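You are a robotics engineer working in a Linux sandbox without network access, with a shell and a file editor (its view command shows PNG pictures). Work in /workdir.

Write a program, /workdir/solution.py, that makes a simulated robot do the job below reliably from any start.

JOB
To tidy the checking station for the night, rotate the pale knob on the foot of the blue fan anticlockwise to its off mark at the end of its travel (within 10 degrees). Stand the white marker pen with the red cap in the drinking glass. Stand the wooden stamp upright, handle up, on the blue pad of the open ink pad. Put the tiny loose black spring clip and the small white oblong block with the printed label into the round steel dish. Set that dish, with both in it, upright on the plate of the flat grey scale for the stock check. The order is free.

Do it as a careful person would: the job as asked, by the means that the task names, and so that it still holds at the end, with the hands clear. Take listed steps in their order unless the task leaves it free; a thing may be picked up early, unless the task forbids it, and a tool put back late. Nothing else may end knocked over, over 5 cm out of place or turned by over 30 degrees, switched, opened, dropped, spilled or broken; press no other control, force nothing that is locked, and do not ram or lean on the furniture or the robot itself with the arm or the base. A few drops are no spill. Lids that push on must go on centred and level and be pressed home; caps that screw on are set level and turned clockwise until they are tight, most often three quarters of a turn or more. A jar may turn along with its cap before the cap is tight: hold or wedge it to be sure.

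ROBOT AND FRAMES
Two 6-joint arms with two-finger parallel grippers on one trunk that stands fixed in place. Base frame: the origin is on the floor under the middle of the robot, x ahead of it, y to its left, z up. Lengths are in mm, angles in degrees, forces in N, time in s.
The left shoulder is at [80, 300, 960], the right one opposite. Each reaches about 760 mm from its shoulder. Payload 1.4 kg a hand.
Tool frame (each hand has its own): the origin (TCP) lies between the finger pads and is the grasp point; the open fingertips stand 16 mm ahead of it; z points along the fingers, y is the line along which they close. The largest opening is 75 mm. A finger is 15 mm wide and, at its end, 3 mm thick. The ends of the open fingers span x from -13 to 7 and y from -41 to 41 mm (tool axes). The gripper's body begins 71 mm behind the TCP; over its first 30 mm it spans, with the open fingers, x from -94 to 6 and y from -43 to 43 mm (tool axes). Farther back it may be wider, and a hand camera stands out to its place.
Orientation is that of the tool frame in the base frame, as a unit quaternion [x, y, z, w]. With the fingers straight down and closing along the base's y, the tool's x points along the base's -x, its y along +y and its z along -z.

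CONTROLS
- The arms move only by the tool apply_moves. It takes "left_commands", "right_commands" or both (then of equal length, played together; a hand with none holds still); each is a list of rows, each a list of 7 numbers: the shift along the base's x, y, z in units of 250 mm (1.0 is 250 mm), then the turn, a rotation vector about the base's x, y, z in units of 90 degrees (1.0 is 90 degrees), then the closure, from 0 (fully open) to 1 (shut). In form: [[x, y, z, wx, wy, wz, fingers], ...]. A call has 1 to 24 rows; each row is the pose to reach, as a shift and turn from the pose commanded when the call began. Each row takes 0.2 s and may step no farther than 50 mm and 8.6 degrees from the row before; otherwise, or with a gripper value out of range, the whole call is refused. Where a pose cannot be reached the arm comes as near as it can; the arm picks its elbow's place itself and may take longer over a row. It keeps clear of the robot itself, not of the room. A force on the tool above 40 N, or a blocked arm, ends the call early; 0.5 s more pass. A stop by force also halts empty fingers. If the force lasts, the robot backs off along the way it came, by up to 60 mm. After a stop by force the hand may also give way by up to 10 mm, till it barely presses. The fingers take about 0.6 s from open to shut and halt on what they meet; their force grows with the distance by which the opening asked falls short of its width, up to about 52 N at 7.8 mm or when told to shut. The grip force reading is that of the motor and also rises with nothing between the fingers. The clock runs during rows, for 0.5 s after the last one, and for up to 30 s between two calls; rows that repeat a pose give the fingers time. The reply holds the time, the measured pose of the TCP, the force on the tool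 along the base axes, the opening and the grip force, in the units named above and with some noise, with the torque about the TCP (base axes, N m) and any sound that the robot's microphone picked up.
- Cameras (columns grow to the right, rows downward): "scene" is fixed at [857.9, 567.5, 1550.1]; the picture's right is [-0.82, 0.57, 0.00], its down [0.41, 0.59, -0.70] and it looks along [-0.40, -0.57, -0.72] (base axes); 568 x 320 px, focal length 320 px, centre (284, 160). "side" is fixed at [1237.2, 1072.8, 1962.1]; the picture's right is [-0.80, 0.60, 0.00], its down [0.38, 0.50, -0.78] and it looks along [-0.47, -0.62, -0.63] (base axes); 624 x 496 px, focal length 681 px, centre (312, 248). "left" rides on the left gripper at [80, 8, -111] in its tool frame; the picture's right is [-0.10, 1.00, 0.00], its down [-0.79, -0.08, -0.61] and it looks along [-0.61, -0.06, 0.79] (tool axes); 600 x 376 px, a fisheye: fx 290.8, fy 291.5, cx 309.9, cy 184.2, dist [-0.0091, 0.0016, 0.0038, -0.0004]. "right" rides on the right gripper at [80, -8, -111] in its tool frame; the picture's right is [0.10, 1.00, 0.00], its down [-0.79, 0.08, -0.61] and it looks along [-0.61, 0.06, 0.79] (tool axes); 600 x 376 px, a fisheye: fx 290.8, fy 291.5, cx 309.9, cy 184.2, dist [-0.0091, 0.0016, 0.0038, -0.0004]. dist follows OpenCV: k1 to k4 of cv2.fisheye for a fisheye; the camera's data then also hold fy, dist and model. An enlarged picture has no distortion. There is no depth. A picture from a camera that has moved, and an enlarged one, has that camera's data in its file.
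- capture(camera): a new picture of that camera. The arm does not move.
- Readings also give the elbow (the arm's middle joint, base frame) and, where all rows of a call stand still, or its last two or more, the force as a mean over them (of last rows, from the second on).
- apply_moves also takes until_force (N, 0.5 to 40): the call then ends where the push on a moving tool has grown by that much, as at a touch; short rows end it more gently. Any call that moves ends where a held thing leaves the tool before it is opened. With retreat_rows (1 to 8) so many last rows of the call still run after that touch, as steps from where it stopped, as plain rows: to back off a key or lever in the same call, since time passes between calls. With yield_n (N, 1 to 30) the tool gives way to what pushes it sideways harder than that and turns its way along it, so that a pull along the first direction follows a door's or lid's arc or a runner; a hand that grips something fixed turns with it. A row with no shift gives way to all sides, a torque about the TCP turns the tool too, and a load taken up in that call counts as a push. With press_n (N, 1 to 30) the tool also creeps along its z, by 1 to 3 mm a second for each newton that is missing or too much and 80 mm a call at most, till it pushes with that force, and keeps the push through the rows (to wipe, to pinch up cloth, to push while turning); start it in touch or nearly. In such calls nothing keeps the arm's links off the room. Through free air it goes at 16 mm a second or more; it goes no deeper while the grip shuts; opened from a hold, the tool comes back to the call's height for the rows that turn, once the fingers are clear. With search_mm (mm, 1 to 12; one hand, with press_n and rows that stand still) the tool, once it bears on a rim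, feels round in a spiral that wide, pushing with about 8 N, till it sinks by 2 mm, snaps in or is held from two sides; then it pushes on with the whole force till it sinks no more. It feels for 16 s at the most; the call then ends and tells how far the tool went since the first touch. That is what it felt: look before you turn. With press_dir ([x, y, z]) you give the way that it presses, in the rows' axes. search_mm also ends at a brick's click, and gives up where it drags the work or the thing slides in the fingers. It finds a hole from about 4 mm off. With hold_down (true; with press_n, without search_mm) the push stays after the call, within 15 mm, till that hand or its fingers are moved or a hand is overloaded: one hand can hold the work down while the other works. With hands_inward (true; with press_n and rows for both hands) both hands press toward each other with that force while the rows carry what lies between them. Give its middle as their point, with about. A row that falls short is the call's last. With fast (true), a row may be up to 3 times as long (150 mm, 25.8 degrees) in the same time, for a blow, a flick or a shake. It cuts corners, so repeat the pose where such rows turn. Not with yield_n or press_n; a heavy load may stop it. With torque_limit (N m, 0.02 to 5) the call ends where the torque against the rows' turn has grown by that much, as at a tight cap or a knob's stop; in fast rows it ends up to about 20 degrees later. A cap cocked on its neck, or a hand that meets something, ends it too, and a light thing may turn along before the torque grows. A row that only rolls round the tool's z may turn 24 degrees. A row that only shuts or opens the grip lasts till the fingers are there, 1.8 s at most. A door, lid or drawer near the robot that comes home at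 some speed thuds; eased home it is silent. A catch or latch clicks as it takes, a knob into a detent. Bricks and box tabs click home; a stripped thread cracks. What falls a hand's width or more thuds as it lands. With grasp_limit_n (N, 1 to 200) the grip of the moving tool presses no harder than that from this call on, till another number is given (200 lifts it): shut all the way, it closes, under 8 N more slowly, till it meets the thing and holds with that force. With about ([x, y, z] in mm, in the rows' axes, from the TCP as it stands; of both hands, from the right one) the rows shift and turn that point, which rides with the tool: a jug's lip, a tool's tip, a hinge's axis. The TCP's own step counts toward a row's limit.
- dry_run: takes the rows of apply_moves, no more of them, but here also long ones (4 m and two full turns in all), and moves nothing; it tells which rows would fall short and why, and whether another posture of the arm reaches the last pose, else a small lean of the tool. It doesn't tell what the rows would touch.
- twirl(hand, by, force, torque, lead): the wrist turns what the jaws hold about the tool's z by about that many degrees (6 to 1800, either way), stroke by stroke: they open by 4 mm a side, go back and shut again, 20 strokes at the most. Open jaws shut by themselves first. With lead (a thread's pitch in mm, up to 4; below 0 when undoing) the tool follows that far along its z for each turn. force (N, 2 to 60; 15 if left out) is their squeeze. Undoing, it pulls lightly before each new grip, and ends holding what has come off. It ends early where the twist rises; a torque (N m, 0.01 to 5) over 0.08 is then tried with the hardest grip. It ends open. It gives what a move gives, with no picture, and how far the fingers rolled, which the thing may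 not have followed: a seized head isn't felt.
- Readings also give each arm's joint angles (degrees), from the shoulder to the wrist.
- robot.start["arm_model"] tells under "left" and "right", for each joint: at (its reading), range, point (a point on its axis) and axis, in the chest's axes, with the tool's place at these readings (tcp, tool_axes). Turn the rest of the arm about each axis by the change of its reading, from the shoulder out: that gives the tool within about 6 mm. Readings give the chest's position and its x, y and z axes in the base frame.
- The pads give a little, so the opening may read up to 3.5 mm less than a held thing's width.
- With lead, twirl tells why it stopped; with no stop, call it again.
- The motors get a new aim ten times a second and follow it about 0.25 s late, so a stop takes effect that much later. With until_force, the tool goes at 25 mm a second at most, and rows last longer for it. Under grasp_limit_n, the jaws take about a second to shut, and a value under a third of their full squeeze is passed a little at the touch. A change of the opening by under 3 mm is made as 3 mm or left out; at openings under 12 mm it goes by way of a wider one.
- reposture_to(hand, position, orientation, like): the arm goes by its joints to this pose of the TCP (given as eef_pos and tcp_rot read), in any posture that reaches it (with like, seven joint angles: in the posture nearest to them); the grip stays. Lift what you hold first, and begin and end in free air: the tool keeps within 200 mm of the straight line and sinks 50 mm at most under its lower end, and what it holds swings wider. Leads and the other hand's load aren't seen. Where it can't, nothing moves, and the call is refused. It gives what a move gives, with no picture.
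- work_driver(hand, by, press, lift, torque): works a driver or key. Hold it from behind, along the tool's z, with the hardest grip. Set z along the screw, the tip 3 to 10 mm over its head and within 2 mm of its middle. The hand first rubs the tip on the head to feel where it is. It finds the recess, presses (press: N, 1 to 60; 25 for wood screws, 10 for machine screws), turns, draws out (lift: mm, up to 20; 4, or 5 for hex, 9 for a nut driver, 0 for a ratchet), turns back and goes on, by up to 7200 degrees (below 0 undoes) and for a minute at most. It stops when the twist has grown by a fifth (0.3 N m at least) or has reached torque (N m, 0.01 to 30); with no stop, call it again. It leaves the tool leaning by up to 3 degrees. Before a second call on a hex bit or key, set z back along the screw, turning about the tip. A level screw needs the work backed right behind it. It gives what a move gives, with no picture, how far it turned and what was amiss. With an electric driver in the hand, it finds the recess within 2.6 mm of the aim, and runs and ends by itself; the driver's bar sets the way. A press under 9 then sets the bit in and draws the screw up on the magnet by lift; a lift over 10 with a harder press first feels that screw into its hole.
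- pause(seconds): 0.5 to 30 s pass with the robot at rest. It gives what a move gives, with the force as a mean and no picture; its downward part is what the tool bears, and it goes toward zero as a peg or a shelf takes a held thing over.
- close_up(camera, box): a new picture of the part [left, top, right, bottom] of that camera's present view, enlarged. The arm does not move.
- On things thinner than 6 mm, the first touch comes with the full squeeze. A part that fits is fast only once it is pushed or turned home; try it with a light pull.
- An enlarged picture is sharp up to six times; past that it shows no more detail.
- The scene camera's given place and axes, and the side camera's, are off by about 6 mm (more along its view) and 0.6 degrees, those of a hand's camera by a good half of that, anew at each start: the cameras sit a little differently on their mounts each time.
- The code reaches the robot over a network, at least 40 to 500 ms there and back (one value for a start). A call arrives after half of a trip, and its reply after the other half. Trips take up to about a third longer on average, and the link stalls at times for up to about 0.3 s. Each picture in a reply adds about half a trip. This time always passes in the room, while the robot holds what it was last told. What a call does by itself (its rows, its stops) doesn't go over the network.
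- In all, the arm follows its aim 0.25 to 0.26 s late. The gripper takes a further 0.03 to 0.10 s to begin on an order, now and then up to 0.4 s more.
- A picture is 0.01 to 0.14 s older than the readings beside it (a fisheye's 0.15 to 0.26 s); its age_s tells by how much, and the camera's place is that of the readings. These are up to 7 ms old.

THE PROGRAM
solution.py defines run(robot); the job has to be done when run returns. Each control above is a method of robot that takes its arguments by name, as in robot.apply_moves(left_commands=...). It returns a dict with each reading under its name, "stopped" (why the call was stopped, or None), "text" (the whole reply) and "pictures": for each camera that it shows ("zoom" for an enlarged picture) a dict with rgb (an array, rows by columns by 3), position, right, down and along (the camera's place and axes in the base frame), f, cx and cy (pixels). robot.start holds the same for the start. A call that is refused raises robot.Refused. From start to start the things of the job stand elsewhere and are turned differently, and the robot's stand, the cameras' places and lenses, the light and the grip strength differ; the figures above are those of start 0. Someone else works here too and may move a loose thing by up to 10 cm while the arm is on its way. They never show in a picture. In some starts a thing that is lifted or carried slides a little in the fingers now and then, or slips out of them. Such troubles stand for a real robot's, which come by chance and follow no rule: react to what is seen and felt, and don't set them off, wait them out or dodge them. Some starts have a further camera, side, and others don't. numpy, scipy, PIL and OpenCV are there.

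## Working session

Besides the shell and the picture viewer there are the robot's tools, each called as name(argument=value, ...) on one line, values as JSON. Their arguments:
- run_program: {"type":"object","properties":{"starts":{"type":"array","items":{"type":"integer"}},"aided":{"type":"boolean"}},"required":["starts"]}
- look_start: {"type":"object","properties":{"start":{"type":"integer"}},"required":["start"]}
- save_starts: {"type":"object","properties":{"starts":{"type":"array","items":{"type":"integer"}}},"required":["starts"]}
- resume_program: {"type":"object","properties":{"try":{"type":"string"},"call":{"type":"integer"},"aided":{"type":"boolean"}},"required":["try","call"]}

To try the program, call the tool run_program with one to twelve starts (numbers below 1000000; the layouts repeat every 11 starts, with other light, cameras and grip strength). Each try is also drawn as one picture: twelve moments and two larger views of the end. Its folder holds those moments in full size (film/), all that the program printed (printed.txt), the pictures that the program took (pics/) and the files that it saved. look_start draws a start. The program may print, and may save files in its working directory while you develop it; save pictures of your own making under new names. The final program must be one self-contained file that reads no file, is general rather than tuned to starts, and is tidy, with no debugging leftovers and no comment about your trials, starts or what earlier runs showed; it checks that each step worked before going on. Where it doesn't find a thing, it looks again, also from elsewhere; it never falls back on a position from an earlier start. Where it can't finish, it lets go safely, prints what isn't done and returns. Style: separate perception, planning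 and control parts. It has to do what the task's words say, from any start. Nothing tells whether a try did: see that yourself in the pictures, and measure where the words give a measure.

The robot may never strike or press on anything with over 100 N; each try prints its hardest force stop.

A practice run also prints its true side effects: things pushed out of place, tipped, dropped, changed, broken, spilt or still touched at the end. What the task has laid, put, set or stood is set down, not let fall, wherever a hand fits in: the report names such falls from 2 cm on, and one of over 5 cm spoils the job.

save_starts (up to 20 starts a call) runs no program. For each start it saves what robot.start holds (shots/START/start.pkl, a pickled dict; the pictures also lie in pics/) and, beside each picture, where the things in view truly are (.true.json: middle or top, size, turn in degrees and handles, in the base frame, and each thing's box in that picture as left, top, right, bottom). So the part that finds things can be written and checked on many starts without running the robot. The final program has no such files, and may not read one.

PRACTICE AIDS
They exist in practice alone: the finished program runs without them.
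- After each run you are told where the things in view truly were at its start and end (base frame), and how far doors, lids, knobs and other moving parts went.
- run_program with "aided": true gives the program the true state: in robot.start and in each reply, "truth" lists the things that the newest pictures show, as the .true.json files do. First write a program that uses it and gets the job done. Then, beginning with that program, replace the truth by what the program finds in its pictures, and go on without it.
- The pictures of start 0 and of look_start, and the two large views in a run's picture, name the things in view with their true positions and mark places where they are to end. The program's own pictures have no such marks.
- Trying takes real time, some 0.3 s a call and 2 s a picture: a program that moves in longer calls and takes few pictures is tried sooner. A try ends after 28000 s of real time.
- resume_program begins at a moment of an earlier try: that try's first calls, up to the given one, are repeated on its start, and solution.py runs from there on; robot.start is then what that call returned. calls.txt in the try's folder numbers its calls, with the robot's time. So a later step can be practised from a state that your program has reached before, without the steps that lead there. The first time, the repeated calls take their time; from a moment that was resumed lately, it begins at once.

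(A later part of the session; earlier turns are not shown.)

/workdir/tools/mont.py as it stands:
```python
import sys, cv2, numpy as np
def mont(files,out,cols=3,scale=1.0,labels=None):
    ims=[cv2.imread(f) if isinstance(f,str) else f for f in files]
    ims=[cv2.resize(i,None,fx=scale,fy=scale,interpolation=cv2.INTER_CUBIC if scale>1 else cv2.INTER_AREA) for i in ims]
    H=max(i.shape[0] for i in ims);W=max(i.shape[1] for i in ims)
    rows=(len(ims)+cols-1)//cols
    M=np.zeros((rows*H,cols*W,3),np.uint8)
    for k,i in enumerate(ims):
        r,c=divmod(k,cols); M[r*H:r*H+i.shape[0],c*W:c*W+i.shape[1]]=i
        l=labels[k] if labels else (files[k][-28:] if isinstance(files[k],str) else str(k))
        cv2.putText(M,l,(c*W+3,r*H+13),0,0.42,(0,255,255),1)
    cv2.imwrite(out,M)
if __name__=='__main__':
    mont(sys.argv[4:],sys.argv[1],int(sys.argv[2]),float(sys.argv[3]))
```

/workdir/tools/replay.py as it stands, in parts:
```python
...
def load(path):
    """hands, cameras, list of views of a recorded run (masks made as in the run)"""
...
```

```bash
cd /workdir && cat src/c_things.py
```

```text
# ======================================================================================================
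# Perception: the things, and how they are found
# ======================================================================================================

class Box:
    """A box with rounded upright edges."""

    def __init__(self, low, high, rounding=1.0, colour=None):
        self.middle, self.half = np.add(high, low) / 2, np.subtract(high, low) / 2
        self.rounding, self.colour = rounding, colour
        core = self.half - (rounding, rounding, 0)
        self.vertices = (self.middle + box_corners(-core, core)[:, None] + circle(rounding, 0, 12)).reshape(-1, 3)

    def distance(self, points):
        over = np.abs(points - self.middle) - self.half + (self.rounding, self.rounding, 0)
        sideways = np.hypot(*np.moveaxis(np.maximum(over[..., :2], 0), -1, 0)) + np.minimum(over[..., :2].max(-1), 0)
        sideways, upward = sideways - self.rounding, over[..., 2]
        return np.hypot(np.maximum(sideways, 0), np.maximum(upward, 0)) + np.minimum(np.maximum(sideways, upward), 0)


class Lathe:
    """A convex profile of (radius, height) points, spun about the z axis of a pose; filled to the axis unless hollow."""

    def __init__(self, profile, colour=None, pose=np.eye(4), hollow=False):
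        profile = np.array(profile, float)
        self.colour, self.to_local = colour, inverse(pose)
        self.vertices = apply(pose, np.vstack([circle(radius, height, 32) for radius, height in profile]))
        section = profile if hollow else np.vstack([profile, profile * (-1, 1)])
        angles = np.arange(16) * np.pi / 8
        self.normals = np.vstack([ConvexHull(section).equations[:, :2], np.c_[np.cos(angles), np.sin(angles)]])
        self.normals = self.normals[hollow | (self.normals[:, 0] > -1e-6)]
        self.limits = np.max(section @ self.normals.T, 0)

    def distance(self, points):
        local = apply(self.to_local, points)
        flat = np.stack([np.hypot(local[..., 0], local[..., 1]), local[..., 2]], -1)
        return np.max(flat @ self.normals.T - self.limits, -1)


@dataclass(eq=False)
class Kind:
    """What a thing looks like, with its origin under its middle when it rests as usual."""

    name: str
    parts: list
    period: float = 2 * np.pi
    rim: tuple = None
    tumbled: tuple = ()
    proof: float = 0.5

    def __post_init__(self):
        self.vertices = np.vstack([part.vertices for part in self.parts])
        self.vertices = self.vertices[ConvexHull(self.vertices).vertices]
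        self.shown = [part for part in self.parts if part.colour]
        points = circle(*self.rim[:2]) if self.rim else np.vstack([part.vertices for part in self.shown])
        self.corners = box_corners(points.min(0), points.max(0))
        self.middle = self.corners.mean(0)
        self.radius = np.linalg.norm(points - self.middle, axis=-1).max()

    def rest(self, tumble=np.eye(4)):
        """The thing's pose over the origin, when it has been turned over in some way."""
        return moved(tumble, -apply(tumble, self.middle[None])[0] * (1, 1, 0) - apply(tumble, self.vertices)[:, 2].min() * Z)


@dataclass(eq=False)
class Thing:
    kind: Kind
    pose: np.ndarray
    quality: float = 1.0
    views: list = field(default_factory=list)

    @property
    def place(self):
        return self.pose[:3, 3]

    @property
    def middle(self):
        return apply(self.pose, self.kind.middle[None])[0]

    @property
    def tilt(self):
        return np.arccos(np.clip(self.pose[2, 2], -1, 1))

    def distance(self, points):
        local = apply(inverse(self.pose), points)
        return np.min([part.distance(local) for part in self.kind.parts], 0)


ALONG_X = turn(Y, np.pi / 2)
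PEN_AXIS = shift(9 * Z) @ ALONG_X
FAN_AXIS = shift([32, 0, 265]) @ ALONG_X
KNOB_SEAT = shift(65 * X)
KNOB_TOP, RIDGE = 49.0, np.array([15.5, 4.5, 58.0])
PAN_CENTRE, PAD_CENTRE = np.array([18.0, 0, 18]), np.array([0, 0, 14.0])
DISH_FLOOR, GLASS_FLOOR, STAMP_BALL = 8.0, 12.0, 63.0

BLOCK = Kind("block", [Box((-37, -18, 0), (37, 18, 22), 3, "pale")], np.pi, tumbled=(turn(X, np.pi / 2),))
CLIP = Kind("clip", [Box((-12, -3, 1.5), (6, 1, 12.5), 0.5, "black"), Box((5, -2, 1.5), (19, 1, 12.5), 0.5, "black"),
                     *(Lathe([(3.7, low), (3.7, low + 2.5)], "black", shift([-15, 2, 0])) for low in (0, 11.5))],
            tumbled=(turn(X, np.pi), turn(X, 1.45), turn(X, -1.45)))
PEN = Kind("pen", [Lathe([(8.4, -67.5), (8.4, -59)], "red", PEN_AXIS), Lathe([(8.4, -59), (8.4, 20)], "pale", PEN_AXIS),
                   Lathe([(9.2, 23), (9.2, 64), (7, 67.5)], "red", PEN_AXIS)])
STAMP = Kind("stamp", [Box((-31, -15, 5), (31, 15, 19), 3, "orange"), Box((-30, -15, 0), (30, 15, 5)),
                       Lathe([(8.5, 19), (7.5, 36)], "orange"),
                       Lathe([(7.5, 36), (13.5, 52), (15.5, 62), (14.5, 69), (10.5, 75), (4, 78)], "orange")],
             np.pi, tumbled=(turn(X, np.pi / 2), turn(Y, 106 * DEG)))
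DISH = Kind("dish", [Lathe([(60, 0), (66, DISH_FLOOR)]), Lathe([(64, 8), (66, 8), (75, 42), (72, 42)], hollow=True)],
            0, rim=(74, 42, "glint"), proof=0.55)
GLASS = Kind("glass", [Lathe([(34, 0), (35, GLASS_FLOOR)]), Lathe([(31, 0), (34, 0), (40, 92), (37, 92)], hollow=True)],
             0, rim=(38.8, 92, "dark line"), proof=0.4)
PAD = Kind("ink pad", [Box((-31.5, -50.5, 13.5), (31.5, 50.5, 14), 1, "blue"), Box((-36, -55, 0), (36, 55, 15)),
                       Box((38, -54, 0), (108, 54, 6), 1, "grey")])
SCALE = Kind("scale", [Box((-110, -85, 13), (110, 85, 18), 15, "pale"), Box((-108, -83, 0), (108, 83, 13), 15),
                       Box((-99, -30, 18), (-75, 30, 18.2), 1, "green"), Box((-97, -66, 18), (-75, -44, 21), 10)])
FAN = Kind("fan", [Lathe([(104, 3), (104, 12), (85, 20), (28, 36)], "blue"), Lathe([(34.5, 10), (34.5, 36)], "blue", KNOB_SEAT),
                   Lathe([(24, 36), (17, 120)], "blue"), Lathe([(16, 36), (14, KNOB_TOP)], "pale", KNOB_SEAT),
                   Lathe([(20, 120), (20, 230)]), Lathe([(55, -142), (55, -40)], None, FAN_AXIS),
                   Lathe([(60, -55), (110, -40), (136, -6), (136, 6), (122, 28), (90, 47), (35, 58)], None, FAN_AXIS)])
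COUNTER = Kind("counter", [Box((-29, -35, 2), (29, 35, 44), 6, "green"), Box((-32, -48, 0), (32, 48, 2)),
                           Lathe([(12, 55), (12, 61)], "pale", shift([2, 11, 0])),
                           Lathe([(7.5, 54), (7.5, 59)], "red", shift([2, -21, 0])), Box((-12, -30, 44), (16, 25, 56), 12)],
               proof=0.4)


def ramp(values, low, high):
    return np.clip((values - low) / (high - low), 0, 1)


def likeness(tints, colour):
    """From 0 to 1: how well tints (log brightness, red over green, green over blue) match a colour."""
    light, red, yellow = np.moveaxis(tints, -1, 0)
    warmth, green = red + yellow, yellow - red
    neutral = ramp(warmth, 0.28, 0.13) * ramp(warmth, -0.5, -0.25)
    return {"pale": lambda: neutral * ramp(light, 0.1, 0.35),
            "grey": lambda: neutral,
            "green": lambda: neutral * ramp(green, 0.05, 0.12),
            "black": lambda: ramp(light, -0.45, -0.85) * ramp(np.abs(warmth), 0.7, 0.5),
            "red": lambda: ramp(green, -0.25, -0.5) * ramp(red, 0.3, 0.5),
            "blue": lambda: ramp(warmth, -0.25, -0.55),
            "orange": lambda: ramp(warmth + green + light / 4, 0.52, 0.72) * ramp(green, -0.1, 0),
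            "wood": lambda: ramp(warmth, 0.12, 0.25) * ramp(green, 0.12, 0.06) * ramp(light, -0.9, -0.6)}[colour]()


def outline(kind, pose, eye, spacing):
    """Points on the edges that a thing shows to an eye, their outward normals and the colours inside of them."""
    if kind.rim:
        count = int(2 * np.pi * kind.rim[0] / spacing)
        points = apply(pose, circle(*kind.rim[:2], count))
        return points, unit(np.cross(np.roll(points, -1, 0) - np.roll(points, 1, 0), points - eye)), np.full(count, kind.rim[2])
    ahead = apply(pose, kind.middle[None])[0] - eye
    axes = np.linalg.svd(ahead[None])[2][1:]

    def flat(points):
        return (points - eye) @ axes.T * (ahead @ ahead) / np.maximum((points - eye) @ ahead, 1.0)[:, None]

    parts = [apply(pose, part.vertices) for part in kind.shown]
    hulls = [ConvexHull(flat(vertices)) for vertices in parts]
    edges = []
    for part, vertices, hull in zip(kind.shown, parts, hulls):
        loop = vertices[np.r_[hull.vertices, hull.vertices[0]]]
        marks = np.r_[0, np.cumsum(np.linalg.norm(np.diff(flat(loop), axis=0), axis=-1))]
        along = np.linspace(0, marks[-1], int(marks[-1] / spacing) + 4, endpoint=False) + 0.01
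        index = np.searchsorted(marks, along) - 1
        steps = loop[index + 1] - loop[index]
        points = loop[index] + steps * ((along - marks[index]) / np.diff(marks)[index])[:, None]
        normals = unit(np.cross(steps, points - eye))
        normals *= np.sign(np.sum(normals * (points - vertices.mean(0)), -1, keepdims=True))
        keep = np.ones(len(points), bool)
        for other, cover in zip(kind.shown, hulls):
            if other is not part and (other.colour == part.colour or other.vertices[:, 2].mean() > part.vertices[:, 2].mean() + 1):
                keep &= np.max(flat(points + 1.5 * normals) @ cover.equations[:, :2].T + cover.equations[:, 2], -1) > 0
        edges.append((points[keep], normals[keep], np.full(keep.sum(), part.colour)))
    return [np.concatenate(column) for column in zip(*edges)]


def edge_evidence(view, points, normals, colours, reach):
    """For each edge point and each offset along its normal: how much the picture shows that edge there."""
    pixel = np.linalg.norm(points.mean(0) - view.place) / view.focal[0]
    step = max(reach / 16, 0.6 * pixel, 0.2)
    width = max(int(round((1.6 + pixel) / step)), 2)
    offsets = step * np.arange(-int(reach / step) - 1 - width, int(reach / step) + 2 + width)
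    pixels = view.project(points[:, None] + offsets[:, None] * normals[:, None])
    tints, clear = view.tints(pixels, step / pixel), sample(view.clear, pixels) > 0.99
    windows = np.lib.stride_tricks.sliding_window_view
    light = windows(tints[..., 0], 2 * width + 1, 1)
    if colours[0] == "dark line":
        evidence = ramp(np.minimum(light[..., 0], light[..., -1]) - light[..., width - 1:width + 2].mean(-1), 0.03, 0.25)
    elif colours[0] == "glint":
        change = np.linalg.norm(np.diff(tints * (1, 1.5, 1.5), axis=1), axis=-1)
        evidence = np.tanh(np.maximum(windows(change, 2 * width, 1) @ np.hanning(2 * width + 2)[1:-1] - 0.08, 0) / 0.35)
    else:
        match = np.zeros(clear.shape)
        for colour in set(colours):
            match[colours == colour] = likeness(tints[colours == colour], colour)
        match, tints = windows(match, 2 * width + 1, 1), windows(tints, 2 * width + 1, 1)
        inside, outside = match[..., :width].mean(-1), match[..., -width:].mean(-1)
        contrast = np.linalg.norm(tints[..., :width].mean(-1) - tints[..., -width:].mean(-1), axis=-1)
        evidence = 0.65 * np.maximum(inside - outside, 0) + 0.35 * inside * np.tanh(contrast / 0.3)
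    seen = windows(clear, 2 * width + 1, 1).all(-1)
    return offsets[width:-width], evidence * seen, seen[:, seen.shape[1] // 2], pixel


def sightlines(thing, view, others, reach):
    """A thing's edge points that a view can see, with the evidence along their normals."""
    points, normals, colours = outline(thing.kind, thing.pose, view.place, np.clip(thing.kind.radius / 9, 2, 7))
    offsets, evidence, seen, pixel = edge_evidence(view, points, normals, colours, reach)
    for other in others:
        if passes_near(view.place, thing, other):
            way = points[:, None] + np.linspace(0.03, 0.9, 30)[:, None] * (view.place - points)[:, None]
            seen &= other.distance(way).min(-1) > 0
    return points[seen], normals[seen], offsets, evidence[seen], seen.mean(), pixel


def passes_near(eye, thing, other):
    way = np.linspace(thing.middle, eye, 12)
    return other.kind is not GLASS and other.distance(way).min() < thing.kind.radius + 20


LEVEL = np.eye(6)[[0, 1, 5]]


def fit(thing, views, others=(), reaches=(10, 5, 2.5), freedom=LEVEL):
    """The thing, moved to where its edges lie on those in the views, and rated by how much of them shows.

    The rows of freedom are the shifts and turns (about its middle) that it may make.
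    """
    thing = Thing(thing.kind, thing.pose, 0.0, list(views))
    views = [view for view in views if view.shows(apply(thing.pose, thing.kind.corners))]
    damping = np.diag(freedom ** 2 @ np.repeat([1, thing.kind.radius ** 2], 3)) * 0.01
    for reach in reaches if views else ():
        slopes, misses, weights = [], [], []
        for view in views:
            points, normals, offsets, evidence, _, pixel = sightlines(thing, view, others, reach)
            favoured = evidence * (1 - 0.4 * (offsets / offsets[-1]) ** 2)
            peak = np.abs(offsets - offsets[favoured.argmax(1), None]) < 1.0 + pixel
            misses.append(np.sum(peak * evidence ** 3 * offsets, 1) / (np.sum(peak * evidence ** 3, 1) + 1e-9))
            weights.append(favoured.max(1) ** 2 / (0.5 + pixel ** 2))
            slopes.append(np.c_[normals, np.cross(points - thing.middle, normals)] @ freedom.T)
        slopes, misses, weights, step = np.vstack(slopes), np.concatenate(misses), np.concatenate(weights), np.zeros(len(freedom))
        for tolerance in np.geomspace(reach, max(reach / 6, 0.6), 5):
            weighted = slopes.T * weights / (1 + ((misses - slopes @ step) / tolerance) ** 2) ** 2
            step = np.linalg.solve(weighted @ slopes + damping, weighted @ misses)
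        step = step @ freedom
        thing.pose = shift(thing.middle + step[:3]) @ twist(step[3:]) @ shift(-thing.middle) @ thing.pose
    shown, weight = 0.0, 0.0
    for view in views:
        _, _, offsets, evidence, share, pixel = sightlines(thing, view, others, 2.0)
        if share > 0.25:
            shown += evidence[:, np.abs(offsets) < 1.2 + pixel / 2].max(1).mean() * share / (0.5 + pixel)
            weight += share / (0.5 + pixel)
    thing.quality = shown / max(weight, 0.25)
    return thing


class Plans:
    """Views laid over each other as seen from above, to search a part of the bench in."""

    def __init__(self, views, low, high):
        self.views, self.grid = views, Grid(np.array(low, float), np.array(high, float), 2.0)
        self.layers = {}

    def layer(self, colour, height):
        """How much the views agree on a colour at each place of some height."""
        key = colour, int(round(height / 4))
        if key not in self.layers:
            stations = {}
            for view in self.views:
                pixels, coarseness = view.plan_pixels(self.grid, height)
                weight = cv2.erode(sample(view.clear, pixels), square(3)) * (coarseness < 6) / (1 + coarseness ** 2 / 4)
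                if view.place[2] > height + 25 and weight.any():
                    match = self.likeness(view.tints(pixels, 1.5 / np.median(coarseness[weight > 0])), colour)
                    known = stations.get(view.station, 0 * weight[None])
                    stations[view.station] = np.where(weight > known[0], [weight, weight * np.log(match + 0.15)], known)
            weights, total = np.sum([*stations.values(), np.zeros((2, *self.grid.shape), np.float32)], 0)
            self.layers[key] = (np.exp(total / (weights + 1e-6)) - 0.15) * weights / (weights + 0.05)
        return self.layers[key]

    @staticmethod
    def likeness(tints, colour):
        light = np.ascontiguousarray(tints[..., 0])
        if colour == "dark line":
            return ramp(cv2.morphologyEx(light, cv2.MORPH_BLACKHAT, square(5)), 0.05, 0.3)
        if colour == "glint":
            return ramp(cv2.morphologyEx(light, cv2.MORPH_GRADIENT, square(2)), 0.08, 0.45)
        return likeness(tints, colour)

    def patterns(self, kind, pose):
        """For each coloured part: its colour, its height and a kernel that answers to its plan."""
        half = int((kind.radius + np.linalg.norm(kind.middle[:2]) + 16) / self.grid.cell)
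        places = self.grid.cell * np.mgrid[-half:half + 1, -half:half + 1].transpose(1, 2, 0)
        if kind.rim:
            off = np.abs(np.linalg.norm(places, axis=-1) - kind.rim[0])
            yield kind.rim[2], kind.rim[1], (off < 1.6) / np.sum(off < 1.6) - (np.abs(off - 7) < 3) / np.sum(np.abs(off - 7) < 3)
        for part in kind.shown:
            vertices = apply(pose, part.vertices)
            if np.ptp(vertices[:, 2]) < 60:
                walls = ConvexHull(vertices[:, :2]).equations
                off = np.max(places @ walls[:, :2].T + walls[:, 2], -1)
                inside, around = off < 0, (off > 3) & (off < 12)
                yield part.colour, vertices[:, 2].mean(), inside / inside.sum() - around / around.sum()

    def guesses(self, kind, rest, level, others, count):
        """The likeliest poses of a thing that rests in some way on a level."""
        period = kind.period if rest[2, 2] > 0.99 else 2 * np.pi
        yaws = np.arange(0, max(period, 0.01), np.clip(7 / kind.radius, 0.1, 0.26))
        poses = turn(Z, yaws) @ rest
        scores = np.array([np.mean([cv2.filter2D(self.layer(colour, level + height), -1, kernel.astype(np.float32))
                                    for colour, height, kernel in self.patterns(kind, pose)], 0) for pose in poses])
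        if level == BENCH:
            span = int(2 * (kind.radius + 30) / self.grid.cell)
            scores *= ramp(cv2.blur(self.layer("wood", BENCH), (span, span)), 0.03, 0.15)
        cells = np.argwhere(scores.max(0) > 0.06)
        middles = np.insert(self.grid.places(cells), 2, level + min(kind.middle[2], 4), 1)
        for other in others:
            scores[(slice(None), *cells[other.distance(middles) < 4].T)] = 0
        for _ in range(count):
            index, row, column = np.unravel_index(scores.argmax(), scores.shape)
            if scores[index, row, column] > 0.06:
                yield Thing(kind, moved(poses[index], np.r_[self.grid.places((row, column)), level]), scores[index, row, column])
            alike = np.abs(wrap(yaws - yaws[index], max(period, 0.01))) < 0.6
            scores[alike, max(row - 6, 0):row + 7, max(column - 6, 0):column + 7] = 0

    def find(self, kind, others, level=BENCH, tumbled=False):
        """The best match for a kind of thing where no other thing is; None if there is no good one."""
        found = []
        for rest in [kind.rest(tumble) for tumble in kind.tumbled] if tumbled else [np.eye(4)]:
            for guess in self.guesses(kind, rest, level, others, 12):
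                if len(found) < 3 or max(thing.quality for thing in found) < 0.72:
                    found.append(fit(guess, best_views(guess, self.views), others, (8, 5, 3, 2)))
        best = max(found, key=lambda thing: thing.quality, default=None)
        return best if best and best.quality > kind.proof else None


def best_views(thing, views, count=5):
    """The views that show a thing largest, one from each station."""
    corners = apply(thing.pose, thing.kind.corners)
    size = {view: view.shows(corners) ** 2 * view.focal[0] / np.linalg.norm(thing.middle - view.place) for view in views}
    best = {view.station: view for view in sorted(size, key=size.get) if size[view] > 0}
    return sorted(best.values(), key=size.get, reverse=True)[:count]
```

```bash
cd /workdir && cat src/e_control.py dev/survey.py tools/replay.py /tmp/f5.py
```

```text
# ======================================================================================================
# Control
# ======================================================================================================

FULL_OPENING = 75.0


class Hand:
    """Moves one soft arm through true joint angles, making up for its errors, its friction and its load."""

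    FRICTION = np.radians([0.2, 0.62, 0.5, 0.38, 0.32, 0.3])
    STIFFNESS = np.array([80.0, 80.0, 80.0, 40.0, 15.0, 15.0])
    JOINT_STEP = np.radians([7, 7, 8, 8, 8, 9])

    def __init__(self, robot, side):
        self.robot, self.side = robot, side
        self.nominal = Chain(robot.start["arm_model"][side], np.array(robot.start["chest position"]))
        self.drift, self.read_joints = np.zeros(6), None
        self.take(robot.start)
        self.lens = inverse(self.read_pose) @ camera_pose(robot.start["pictures"][side])
        self.errors = ArmErrors(self.nominal, self.lens)
        self.chain = self.errors.chain
        self.body = Body(self.chain, self.lens)
        self.command = self.read_pose
        self.closure = 0.0
        self.force = np.zeros(3)

    def take(self, reply):
        self.read_pose = shift(reply[self.side + "_eef_pos"])
        self.read_pose[:3, :3] = Rotation.from_quat(reply[self.side + "_tcp_rot"]).as_matrix()
        joints = self.nominal.solve(self.read_pose)[0]
        if self.read_joints is not None:
            self.drift = np.clip(self.drift + (joints - self.read_joints) / (0.15 * DEG), -1, 1)
        self.read_joints = joints
        self.opening = reply[self.side + "_width"]
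        self.felt = np.array(reply.get(self.side + "_mean force", reply[self.side + "_contact_force"]))

    @property
    def joints(self):
        return self.read_joints + self.errors.deviation(self.read_joints, self.drift)

    @property
    def pose(self):
        return self.chain.forward(self.joints)

    def solve(self, poses):
        """True joint angles for tool poses, and the room to the limits, which hold for the angles as read."""
        joints, room = self.chain.solve(poses)
        read = joints - self.errors.deviation(self.chain.SQUARE, 0.0)
        limits = self.chain.limits
        to_limits = np.minimum(read - limits[:, 0], limits[:, 1] - read).min(-1)
        return joints, np.minimum(np.minimum(room + 2 * DEG, to_limits), (read[..., 2] - 24 * DEG) / 2)

    def give(self, joints, force):
        """How much farther the joints have to be aimed for the tool to exert a force."""
        levers = self.chain.jacobian(joints, self.chain.forward(joints)[..., :3, 3])[..., :3, :]
        return np.einsum("...aj,...a->...j", levers, force) / 1000 / self.STIFFNESS

    def send(self, aims, closures=None, **options):
        """Plays rows that aim the motors at the given joint angles."""
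        poses = self.nominal.forward(np.clip(aims, self.chain.limits[:, 0] + 0.5 * DEG, self.chain.limits[:, 1] - 0.5 * DEG))
        closures = np.full(len(poses), self.closure) if closures is None else closures
        rows, last = [], self.command
        for pose, closure in zip(poses, closures):
            size = max(np.linalg.norm(pose[:3, 3] - last[:3, 3]) / 48, np.linalg.norm(rotation_between(last, pose)) / (8.3 * DEG))
            rows.extend((step, closure) for step in between(last, pose, np.linspace(0, 1, int(size) + 2)[1:]))
            last = pose
        for first in range(0, len(rows), 24):
            part = rows[first:first + 24]
            commands = [[*map(float, (pose[:3, 3] - self.command[:3, 3]) / 250),
                         *map(float, rotation_between(self.command, pose) / (np.pi / 2)), float(closure)]
                        for pose, closure in part]
            reply = self.robot.apply_moves(**{self.side + "_commands": commands}, **options)
            self.take(reply)
            self.command, self.closure = part[-1]
            if reply["stopped"]:
                self.command = self.read_pose
                raise Trouble(f"the {self.side} arm was stopped ({reply['stopped']})")

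    def paced(self, path, speed):
        """The rows of a way through joint angles that starts and ends gently and keeps under a speed (mm a row)."""
        poses = self.chain.forward(path)
        lengths = np.max([np.linalg.norm(np.diff(poses[:, :3, 3], axis=0), axis=-1) / speed,
                          np.linalg.norm(rotation_between(poses[:-1], poses[1:]), axis=-1) / (min(speed / 4, 8) * DEG),
                          np.abs(np.diff(path, axis=0) / self.JOINT_STEP).max(-1)], 0)
        marks = np.r_[0, np.cumsum(lengths + 1e-9)]
        count = int(marks[-1]) + 4
        pace = np.minimum(np.minimum(np.arange(1, count + 1) / 2, np.arange(count, 0, -1) / 5), 1)
        along = np.cumsum(pace) / pace.sum() * marks[-1]
        return np.transpose([np.interp(along, marks, column) for column in path.T])

    def follow(self, path, speed=40.0, opening=None, rest=1):
        """Goes through a row of true joint angles, from where the arm is; the fingers move on the way."""
        rows = self.paced(np.vstack([self.joints, path]), speed)
        drift, drifts = self.drift, []
        for step in np.diff(np.vstack([self.joints, rows]), axis=0):
            drift = np.clip(drift + step / (0.1 * DEG), -1, 1)
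            drifts.append(drift)
        aims = rows - self.errors.deviation(rows, np.array(drifts)) + self.FRICTION * drifts + self.give(rows, self.force)
        if opening is not None:
            self.closure = 1 - opening / FULL_OPENING
        self.send(np.vstack([aims] + [aims[-1]] * rest))
        self.drift = drift

    def line(self, target, speed=20.0, **options):
        """Goes straight to a tool pose."""
        joints, room = self.solve(between(self.pose, target, np.linspace(0, 1, 13)[1:]))
        if room.min() < -3 * DEG:
            raise Trouble(f"the {self.side} arm cannot reach that far")
        self.follow(joints, speed, **options)

    def settle(self, target, tolerance=1.2, tries=4):
        """Nudges the joints that friction has left short of a tool pose. Returns the distance that remains."""
        goal = self.solve(target)[0]
        for _ in range(tries):
            if np.linalg.norm(self.pose[:3, 3] - target[:3, 3]) < tolerance:
                break
            levers = np.linalg.norm(self.chain.jacobian(goal, target[:3, 3])[:3], axis=0)
            short = goal - self.joints
            way = np.sign(short) * (np.abs(short) * levers > 0.35 * tolerance)
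            load = self.give(goal, self.force)
            lead = self.nominal.solve(self.command)[0] - self.read_joints - load
            lead = np.where(way != 0, short + way * np.maximum(0.8 * self.FRICTION, way * lead), 0.6 * lead)
            self.send(np.tile(self.read_joints + load + lead, (2, 1)))
        return np.linalg.norm(self.pose[:3, 3] - target[:3, 3])

    def fingers(self, opening, force=None, steps=1):
        """Opens or shuts the fingers with the arm at rest."""
        closures = np.r_[np.linspace(self.closure, 1 - opening / FULL_OPENING, steps + 1)[1:], 1 - opening / FULL_OPENING]
        options = {"grasp_limit_n": force} if force else {}
        self.send(np.tile(self.nominal.solve(self.command)[0], (len(closures), 1)), closures, **options)


class Cameras:
    """Takes pictures, with the robot's own body masked out of them."""

    def __init__(self, robot, hands):
        self.robot, self.hands = robot, hands
        self.balances = {side: Balance() for side in (None, *SIDES)}
        read = camera_pose(robot.start["pictures"]["scene"])
        self.overview = self.view(robot.start["pictures"]["scene"], Station(read, read.copy()))

    def view(self, picture, station):
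        view = View(picture, station, self.balances[station.side])
        for hand in self.hands.values():
            own = view.station.side == hand.side
            tool = view.station.pose @ inverse(hand.errors.mount()) if own else hand.pose
            hulls = [apply(tool, np.vstack(pair)) for slices in gripper_slices(hand.opening) for pair in zip(slices, slices[1:])]
            view.hide_hulls(hulls, (1.5 if hand.errors.sightings else 5) if own else 8)
            if not own:
                view.hide_balls(*hand.body.bulk(hand.joints))
        return view

    def from_hand(self, hand):
        picture = self.robot.capture(camera=hand.side)["pictures"][hand.side]
        station = Station(camera_pose(picture), None, hand.side, hand.read_joints, hand.drift)
        station.pose = hand.errors.camera(station)[0]
        return self.view(picture, station)

    def enlarged(self, view, points):
        """A new, enlarged picture of the part of a view that holds some points; None if they lie outside of it."""
        pixels = view.project(points)
        low, high = np.clip([pixels.min(0), pixels.max(0)], 0, view.size).round().astype(int)
        if np.min(high - low) < 16:
            return None
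        reply = self.robot.close_up(camera=view.station.side or "scene", box=[*map(int, low), *map(int, high)])
        return self.view(reply["pictures"]["zoom"], view.station)


import pickle, time
class Recorder:
    def __init__(self, robot):
        self.robot, self.start, self.Refused, self.calls = robot, robot.start, robot.Refused, []
    def __getattr__(self, name):
        def call(**k):
            r = getattr(self.robot, name)(**k)
            self.calls.append((name, k, r))
            return r
        return call
def run(robot):
    robot = Recorder(robot)
    log = open("log.txt", "w")
    np.set_printoptions(precision=2, suppress=True, linewidth=160)
    hands = {side: Hand(robot, side) for side in SIDES}
    cameras = Cameras(robot, hands)
    def pose_for(side, x, y, z, yaw, pitch, roll):
        s = 1 if side == "left" else -1
        return shift([x, s * y, z]) @ tool_axes(s * yaw * DEG, pitch * DEG, s * roll * DEG)
    def go(hand, pose):
        joints, room = hand.solve(pose)
        t = time.time()
        hand.follow(np.linspace(hand.joints, joints, 10)[1:], 45)
        print(hand.side, "room", round(np.degrees(room)), "miss", hand.pose[:3, 3] - pose[:3, 3], np.degrees(hand.joints - joints), hand.drift, round(time.time() - t, 1), file=log)
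    PARK = (230, 430, 1000, 35, 20, 0)
    SURVEY = [(400, 300, 930, 0, -4, 0), (470, 380, 980, 0, 12, 50), (480, 240, 1000, -10, 30, 0), (450, 130, 970, 10, 12, -60), (400, 100, 960, -60, 20, 0)]
    views = {side: [] for side in SIDES}
    go(hands["right"], pose_for("right", *PARK))
    for side, hand in hands.items():
        for p in SURVEY:
            go(hand, pose_for(side, *p))
            views[side].append(cameras.from_hand(hand))
        go(hand, pose_for(side, *PARK))
    cameras.overview = cameras.view(robot.capture(camera="scene")["pictures"]["scene"], cameras.overview.station)
    tiles = []
    for x in (400, 640):
        for y in (-330, -90, 150, 390):
            v = cameras.enlarged(cameras.overview, box_corners((x - 130, y - 130, BENCH), (x + 130, y + 130, BENCH + 40)))
            if v: tiles.append(v)
    pickle.dump((robot.start, robot.calls), open('log.pkl','wb'))
    log.close()
import sys,pickle,time; sys.path.insert(0,'/workdir/tools')
from lib import *
from mont import mont
np.set_printoptions(precision=2,suppress=True,linewidth=170)
def load(path):
    """hands, cameras, list of views of a recorded run (masks made as in the run)"""
    start,calls=pickle.load(open(path+'/log.pkl','rb'))
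    class R: pass
    r=R(); r.start=start
    hands={s:Hand(r,s) for s in SIDES}; cams=Cameras(r,hands); views=[]; last={}
    for name,k,rep in calls:
        if name in('apply_moves','pause'):
            for s in SIDES:
                if s+'_commands' in k: hands[s].take(rep)
        elif name=='capture':
            r.capture=lambda camera: rep
            c=k['camera']
            if c=='scene': v=cams.overview=cams.view(rep['pictures']['scene'],cams.overview.station)
            else: v=cams.from_hand(hands[c])
            last[c]=v; v.kind='full'; views.append(v)
        elif name=='close_up':
            c=k['camera']; v=cams.view(rep['pictures']['zoom'],last.get(c,cams.overview).station); v.kind='zoom'; views.append(v)
    return start,hands,cams,views
def truth_of(start):
    return {t['name']+(' top' if 'top' in t else ''):t for t in start['truth']}
def bgr(v): return np.ascontiguousarray(v.rgb[...,::-1])
def landmark_errors(views,T):
    """offset of a few coloured landmarks from the truth, median over views"""
    out={}
    marks={'pad':(T['ink pad top']['top'],75,lambda r,g,b:b>1.45*r),
           'block':(np.add(T['LED driver']['centre'],[0,0,4]),60,lambda r,g,b:(b>105)&(b>.75*r)),
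           'tare':(T['check scale tare button']['centre'],28,lambda r,g,b:g<75)}
    if 'count key' in T: marks['key']=(np.add(T['count key']['centre'],[0,0,1]),32,lambda r,g,b:b>125)
    for n,(c,h,f) in marks.items():
        c=np.array(c,float); g=np.arange(-h,h+.1,.5); P=c+g[:,None,None]*X+g[None,:,None]*Y; res=[]
        for v in views:
            px=v.project(P)
            if sample(v.clear,px).min()<.9 or unit(v.place-c)[2]<.55: continue
            m=f(*cv2.split(sample(v.rgb,px).astype(float))).astype(np.uint8)
            m=cv2.morphologyEx(m,cv2.MORPH_CLOSE,square(9))
            k,lab,st,cen=cv2.connectedComponentsWithStats(m)
            if k<2: continue
            i=1+st[1:,4].argmax(); (u,w),_,_=cv2.minAreaRect(np.argwhere(lab==i).astype(np.float32)); res.append((u*.5-h,w*.5-h))
        if res: out[n]=(len(res),np.median(res,0).round(1))
    return out

def calibrated(path):
    """survey views of a recorded run, calibrated; cached"""
    import os
    if os.path.exists(path+'/cal.pkl'):
        out=pickle.load(open(path+'/cal.pkl','rb'))
        for b in {v.balance for v in out[2]}: b.learn([v for v in out[2] if v.balance is b])
        return out
    start,hands,cams,views=load(path)
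    for s,h in hands.items(): h.errors.sightings=find_fingertips([v for v in views if v.station.side==s and v.kind=='full'],h.lens,75)
    use=[v for v in views if v.station.side or v.kind=='zoom']
    C=Calibration({s:h.errors for s,h in hands.items()}); C.add(use,[40,12,4])
    for s,b in cams.balances.items(): b.learn([v for v in use if v.station.side==s])
    out=(start,{s:h.errors for s,h in hands.items()},use,[C.support(s) for s in C.stations])
    pickle.dump(out,open(path+'/cal.pkl','wb')); return out
def crop(v,c,half,px=400):
    c=np.array(c,float); ray=unit(c-v.place); r=unit(np.cross(ray,Z)); d=np.cross(ray,r)
    g=np.linspace(-half,half,px); P=c+g[None,:,None]*r+g[:,None,None]*d
    im=cv2.remap(bgr(v),v.project(P).astype(np.float32),None,cv2.INTER_CUBIC)
    def pr(Q):
        q=Q-v.place; q=q*(np.linalg.norm(c-v.place)/(q@ray))[...,None]+v.place-c
        return np.stack([q@r,q@d],-1)/half*(px-1)/2+(px-1)/2
    return im,pr
def dots(im,pr,P,col=(0,255,0),r=12):
    for p in pr(np.array(P,float).reshape(-1,3)): cv2.circle(im,tuple(np.round(np.clip(p,-999,9999)*16).astype(int)),r,col,-1,cv2.LINE_AA,4)
def overlay(t,v,px=400,others=(),zoom=1.15,hidden=False):
    im,pr=crop(v,t.middle,t.kind.radius*zoom+5,px)
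    P,N,off,ev,share,pixel=sightlines(t,v,others,2.0)
    if hidden:
        for p in t.kind.parts:
            if not p.colour: dots(im,pr,apply(t.pose,p.vertices),(255,200,0),9)
    if len(P):
        good=ev[:,np.abs(off)<1.2+pixel/2].max(1)>.5
        dots(im,pr,P[good]); dots(im,pr,P[~good],(0,0,255))
    return im

def ortho(views,pose,z,half,px=400,n=3):
    """best views laid flat in a thing's frame (x down, y right), with a 10 mm dot grid"""
    g=np.linspace(-half,half,px); P=apply(pose,(g[:,None,None]*X+g[None,:,None]*Y+z*Z).reshape(-1,3)).reshape(px,px,3)
    c=P[px//2,px//2]; vs=sorted(views,key=lambda v:-sample(v.clear,v.project(P[::20,::20])).mean()**3*v.focal[0]/np.linalg.norm(c-v.place))[:n]
    im=np.mean([cv2.remap(bgr(v),v.project(P).astype(np.float32),None,cv2.INTER_CUBIC) for v in vs],0).astype(np.uint8)
    for a in range(-int(half//10)*10,int(half),10):
        for b in range(-int(half//10)*10,int(half),10):
            cv2.circle(im,(int((b+half)/2/half*(px-1)*16),int((a+half)/2/half*(px-1)*16)),10,(0,0,255) if a%50==0 or b%50==0 else (0,255,255),-1,cv2.LINE_AA,4)
    return im
NAMES={'scale':'check scale','dish':'steel parts dish','ink pad':'ink pad top','glass':'tumbler','block':'LED driver','pen':'marker pen','stamp':'rubber stamp','clip':'spare clip','fan':'desk fan speed dial'}
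def compare(found,T):
    """misses against the truth after the best common shift and turn"""
    A,B,N=[],[],[]
    for t in found:
        if t.kind.name in NAMES:
            e=T[NAMES[t.kind.name]]; B.append(e.get('centre',e.get('top'))[:2]); N.append(t)
            A.append((t.pose@KNOB_SEAT)[:2,3] if t.kind is FAN else t.place[:2])
    A,B=np.array(A),np.array(B); M=cv2.estimateAffinePartial2D(A,B,ransacReprojThreshold=4)[0]
    ang=np.arctan2(M[1,0],M[0,0]); R=turn(Z,ang)[:2,:2]; d=A@R.T-B; d-=np.median(d,0); out=[]
    for t,m in zip(N,d):
        e=T[NAMES[t.kind.name]]; y=np.degrees(yaw_of(t.pose)+ang)
        if t.kind is PAD: u=np.subtract(T['ink pad']['centre'],e['top']); y=wrap(y-np.degrees(np.arctan2(u[1],u[0])),360)
        elif t.kind is FAN: y-=125
        elif t.kind in (PEN,BLOCK,STAMP): y=wrap(y-e['yaw'],180)
        out.append(f"{t.kind.name} {m[0]:.1f},{m[1]:.1f}"+(f" {y:.0f}d" if t.kind.period else '')+f" q{t.quality:.2f}")
    return '; '.join(out)
import sys; sys.path.insert(0,'/workdir/tools')
from replay import *
for n in sys.argv[1:]:
    start,errors,use,sup=calibrated(f'runs/007_start{n}'); t0=time.time()
    pl=Plans(use,(260,-540),(900,560)); found=[]; miss=[]
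    for k in (FAN,SCALE,DISH,PAD,COUNTER,GLASS,BLOCK,PEN,STAMP,CLIP):
        t=pl.find(k,found)
        if t is None: miss.append((k.name,[(g.place[:2].tolist(),round(float(g.quality),2),round(float(fit(g,best_views(g,use),found).quality),2)) for g in pl.guesses(k,np.eye(4),BENCH,found,2)]))
        else: found.append(t)
    print(n,round(time.time()-t0),compare(found,truth_of(start)),'counter',[round(float(t.quality),2) for t in found if t.kind is COUNTER],miss or '')
    pickle.dump([(t.kind.name,t.pose) for t in found],open(f'/tmp/found{n}.pkl','wb'))
```

View /workdir/start0/pics/000_side.png

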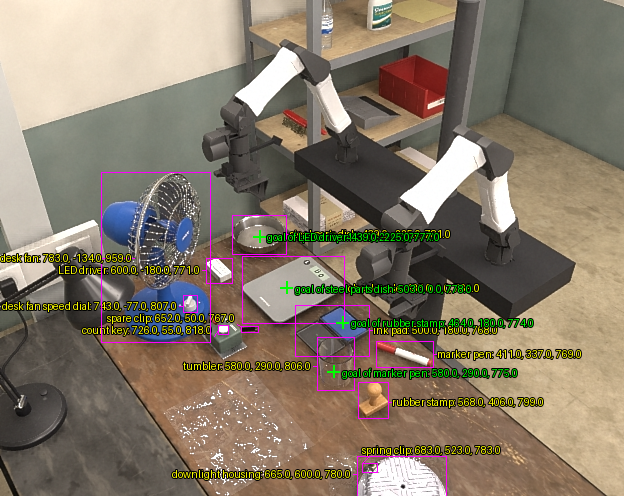

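```bash
cd /workdir && python -c "
import pickle,sys
sys.path.insert(0,'tools')
start,calls=pickle.load(open('runs/007_start100/log.pkl','rb'))
for t in start['truth']: print(t)
print(start.keys())
print(calls[0][2].keys()); print(calls[0][2]['text'])
"; ls runs/007_start100 runs/007_start100/film; cat runs/007_start100/log.txt
```

```text
{'name': 'desk fan speed dial', 'centre': [743.0, -127.0, 807.0], 'handles': [[743.0, -127.0, 806.0]], 'moves': 'turns', 'axis': [0.0, 0.0, -1.0], 'pivot': [743.0, -127.0, 796.0], 'now': 80.0, 'shut_open': [0.0, 120.0]}
{'name': 'marker pen', 'centre': [410.0, 225.0, 769.0], 'size': [135.0, 20.0, 18.0], 'yaw': -171.0, 'tilt': 0, 'foot_top_z': [760.0, 778.0]}
{'name': 'tumbler', 'centre': [702.0, 205.0, 806.0], 'size': [80.0, 78.0, 92.0], 'yaw': -127.0, 'tilt': 0, 'foot_top_z': [760.0, 852.0]}
{'name': 'rubber stamp', 'centre': [528.0, 242.0, 799.0], 'size': [62.0, 32.0, 78.0], 'yaw': -83.0, 'tilt': 0, 'foot_top_z': [760.0, 838.0], 'handles': [[528.0, 242.0, 821.0]]}
{'name': 'ink pad', 'top': [481.0, 113.0, 774.0], 'size': [96.0, 58.0], 'yaw': -88.0}
{'name': 'spare clip', 'centre': [652.0, 0.0, 767.0], 'size': [26.0, 14.0, 31.0], 'yaw': -90.0, 'tilt': 90, 'foot_top_z': [760.0, 774.0]}
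{'name': 'steel parts dish', 'centre': [428.0, -282.0, 781.0], 'size': [150.0, 146.0, 42.0], 'yaw': 170.0, 'tilt': 0, 'foot_top_z': [760.0, 802.0]}
{'name': 'LED driver', 'centre': [572.0, -198.0, 771.0], 'size': [74.0, 36.0, 22.0], 'yaw': 103.0, 'tilt': 0, 'foot_top_z': [760.0, 782.0]}
{'name': 'check scale pan', 'top': [503.0, -50.0, 778.0], 'size': [146.0, 140.0], 'yaw': -90.0}
{'name': 'check scale tare button', 'centre': [399.0, -105.0, 779.0], 'handles': [[399.0, -105.0, 781.0]], 'moves': 'slides', 'axis': [0.0, 0.0, -1.0], 'now': -0.0, 'shut_open': [0.0, 2.0]}
{'name': 'ink pad', 'centre': [517.0, 114.0, 768.0], 'size': [110.0, 144.0, 16.0], 'yaw': -88.0, 'tilt': 0, 'foot_top_z': [760.0, 776.0]}
{'name': 'check scale', 'centre': [485.0, -50.0, 769.0], 'size': [170.0, 220.0, 18.0], 'yaw': -90.0, 'tilt': 0, 'foot_top_z': [760.0, 778.0]}
{'name': 'spring clip', 'centre': [683.0, 473.0, 783.0], 'handles': [[684.0, 469.0, 777.0]], 'moves': 'turns', 'axis': [-0.97, -0.22, 0.0], 'pivot': [680.0, 484.0, 797.0], 'now': -0.0, 'shut_open': [0.0, 145.0]}
{'name': 'downlight housing', 'centre': [665.0, 550.0, 780.0], 'size': [172.0, 172.0, 40.0], 'yaw': -77.0, 'tilt': 0, 'foot_top_z': [760.0, 800.0]}
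{'name': "housing's polybag", 'centre': [682.0, 538.0, 775.0], 'corners': [[840.0, 562.0, 772.0], [634.0, 693.0, 768.0], [518.0, 519.0, 774.0], [727.0, 385.0, 769.0]], 'top_z': 803.0}
{'name': 'desk fan', 'centre': [783.0, -184.0, 959.0], 'size': [268.0, 220.0, 399.0], 'yaw': -145.0, 'tilt': 0, 'foot_top_z': [760.0, 1159.0], 'handles': [[780.0, -180.0, 897.0]]}
dict_keys(['stopped', 'text', 'time_s', 'left_eef_pos', 'left_tcp_rot', 'left_contact_force', 'left_ft_torque', 'left_width', 'left_grasp_force', 'left_joint angles', 'left_elbow', 'right_eef_pos', 'right_tcp_rot', 'right_contact_force', 'right_ft_torque', 'right_width', 'right_grasp_force', 'right_joint angles', 'right_elbow', 'chest position', 'chest axes', 'truth', 'pictures', 'arm_model'])
dict_keys(['stopped', 'text', 'time_s', 'left_eef_pos', 'left_tcp_rot', 'left_contact_force', 'left_ft_torque', 'left_width', 'left_grasp_force', 'left_joint angles', 'left_elbow', 'right_eef_pos', 'right_tcp_rot', 'right_contact_force', 'right_ft_torque', 'right_width', 'right_grasp_force', 'right_joint angles', 'right_elbow', "right joints allow a turn about the tool's z of", 'chest position', 'chest axes', 'truth', 'pictures'])
time_s: 2.9
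left_eef_pos: [398.2, 300.4, 885.9]
left_tcp_rot: [0.004, 1.0, 0.004, 0.003]
left_contact_force: [-0.6, -0.2, -0.2]
left_ft_torque: [-0.02, -0.04, 0.01]
left_width: 75.0
left_grasp_force: 0.1
left_joint angles: [0.2, 26.7, 0.0, 93.1, 59.9, 90.5, -0.3]
left_elbow: [198.0, 300.0, 1196.0]
right_eef_pos: [231.8, -431.4, 1002.6]
right_tcp_rot: [0.294, 0.939, -0.053, 0.17]
right_contact_force: [2.4, -1.8, 0.7]
right_ft_torque: [-0.03, 0.03, -0.05]
right_width: 75.0
right_grasp_force: 0.1
right_joint angles: [-37.6, -21.4, 0.0, 116.7, 64.2, 89.0, -2.8]
right_elbow: [-0.1, -252.9, 1206.0]
right joints allow a turn about the tool's z of: [130.0, -120.0]
chest position: [-0.0, -0.1, 960.0]
chest axes: [[1.0, 0.0, 0.0], [0.0, 1.0, 0.0], [0.0, 0.0, 1.0]]
runs/007_start100:
cal.pkl
calls.txt
film
film.png
log.pkl
log.txt
pics
printed.txt
solution.py

runs/007_start100/film:
00_0s.png
01_5s.png
02_5s.png
03_12s.png
04_21s.png
05_29s.png
06_29s.png
07_36s.png
08_45s.png
09_50s.png
10_50s.png
11_53s.png
right room 24 miss [-0.23  0.5  -1.15] [ 0.06  0.18  0.1   0.05 -0.09 -0.26] [-1. -1.  1.  1. -1. -1.] 6.4
left room 13 miss [-1.25 -0.94 -0.14] [ 0.05 -0.24  0.41 -0.1  -0.17  0.16] [-1.  1. -1.  1. -1.  1.] 4.2
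left room 18 miss [ 1.31  0.2  -0.14] [-0.14 -0.16  0.28 -0.56 -0.35 -0.12] [-1. -1. -1. -1. -1. -1.] 6.3
left room 30 miss [-1.42  0.91 -2.73] [-0.07 -0.18  0.78 -0.37  0.01 -0.2 ] [ 1. -1.  1. -1.  1.  1.] 6.8
left room 20 miss [0.21 0.09 0.28] [-0.    0.14 -0.28  0.24  0.05 -0.1 ] [ 1.  1. -1.  1.  1.  1.] 9.1
left room 31 miss [-1.16 -0.84 -1.48] [0.17 0.18 0.06 0.06 0.02 0.35] [ 1. -1.  1. -1. -1. -1.] 11.1
left room 24 miss [-0.55 -1.32 -0.93] [ 0.4  -0.25  0.36 -0.05  0.36  0.35] [-1. -1.  1.  1.  1.  1.] 8.7
right room 13 miss [0.78 1.04 0.25] [ 0.19  0.38 -0.58  0.39  0.15  0.43] [ 1.  1. -1.  1.  1.  1.] 6.1
right room 18 miss [ 0.    0.7  -1.42] [ 0.04 -0.23  0.66 -0.58 -0.14 -0.07] [-1. -1. -1. -1. -1. -1.] 5.6
right room 30 miss [ 0.04 -0.33 -1.28] [-0.02  0.31 -0.22  0.26 -0.   -0.26] [ 1. -1.  1. -1.  1.  1.] 5.1
right room 20 miss [0.83 0.28 0.66] [-0.    0.22 -0.46  0.25  0.    0.06] [ 1.  1. -1.  1.  1.  1.] 5.8
right room 31 miss [-0.13  0.3  -1.21] [ 0.12  0.23 -0.06  0.04  0.21  0.13] [ 1. -1.  1. -1. -1. -1.] 7.9
right room 24 miss [-1.49 -0.23 -0.06] [-0.1  -0.06  0.02  0.22  0.25 -0.02] [-1. -1.  1.  1.  1.  1.] 6.5
```

```bash
cd /workdir && cat tools/mont.py && ls runs runs/005_start0/pics | head -80; ls v | head -100
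```

```text
import sys, cv2, numpy as np
def mont(files,out,cols=3,scale=1.0,labels=None):
    ims=[cv2.imread(f) if isinstance(f,str) else f for f in files]
    ims=[cv2.resize(i,None,fx=scale,fy=scale,interpolation=cv2.INTER_CUBIC if scale>1 else cv2.INTER_AREA) for i in ims]
    H=max(i.shape[0] for i in ims);W=max(i.shape[1] for i in ims)
    rows=(len(ims)+cols-1)//cols
    M=np.zeros((rows*H,cols*W,3),np.uint8)
    for k,i in enumerate(ims):
        r,c=divmod(k,cols); M[r*H:r*H+i.shape[0],c*W:c*W+i.shape[1]]=i
        l=labels[k] if labels else (files[k][-28:] if isinstance(files[k],str) else str(k))
        cv2.putText(M,l,(c*W+3,r*H+13),0,0.42,(0,255,255),1)
    cv2.imwrite(out,M)
if __name__=='__main__':
    mont(sys.argv[4:],sys.argv[1],int(sys.argv[2]),float(sys.argv[3]))
runs:
002_start0
003_start0
004_start0
004_start1
004_start11
005_start0
006_start0
007_start100
007_start101
007_start102
007_start103
007_start104
007_start105
007_start106
007_start107
007_start108
007_start109
007_start110

runs/005_start0/pics:
000_left.json
000_left.png
000_right.json
000_right.png
000_scene.json
000_scene.png
000_side.json
000_side.png
003_right.json
003_right.png
004_zoom.json
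004_zoom.png
007_right.json
007_right.png
008_zoom.json
008_zoom.png
010_right.json
010_right.png
011_zoom.json
011_zoom.png
013_right.json
013_right.png
014_zoom.json
014_zoom.png
017_right.json
017_right.png
018_zoom.json
018_zoom.png
020_right.json
020_right.png
021_zoom.json
021_zoom.png
025_left.json
025_left.png
026_zoom.json
026_zoom.png
029_left.json
029_left.png
030_zoom.json
030_zoom.png
031_left.json
031_left.png
032_zoom.json
032_zoom.png
034_left.json
034_left.png
035_zoom.json
035_zoom.png
a.png
b.png
scene.png
side.png
```

```bash
cd /workdir && python tools/mont.py v/a.png 3 0.8 runs/005_start0/pics/0{04,08,11,14,18,21,26,30,32,35}_zoom.png
```

```text
(no output)
```

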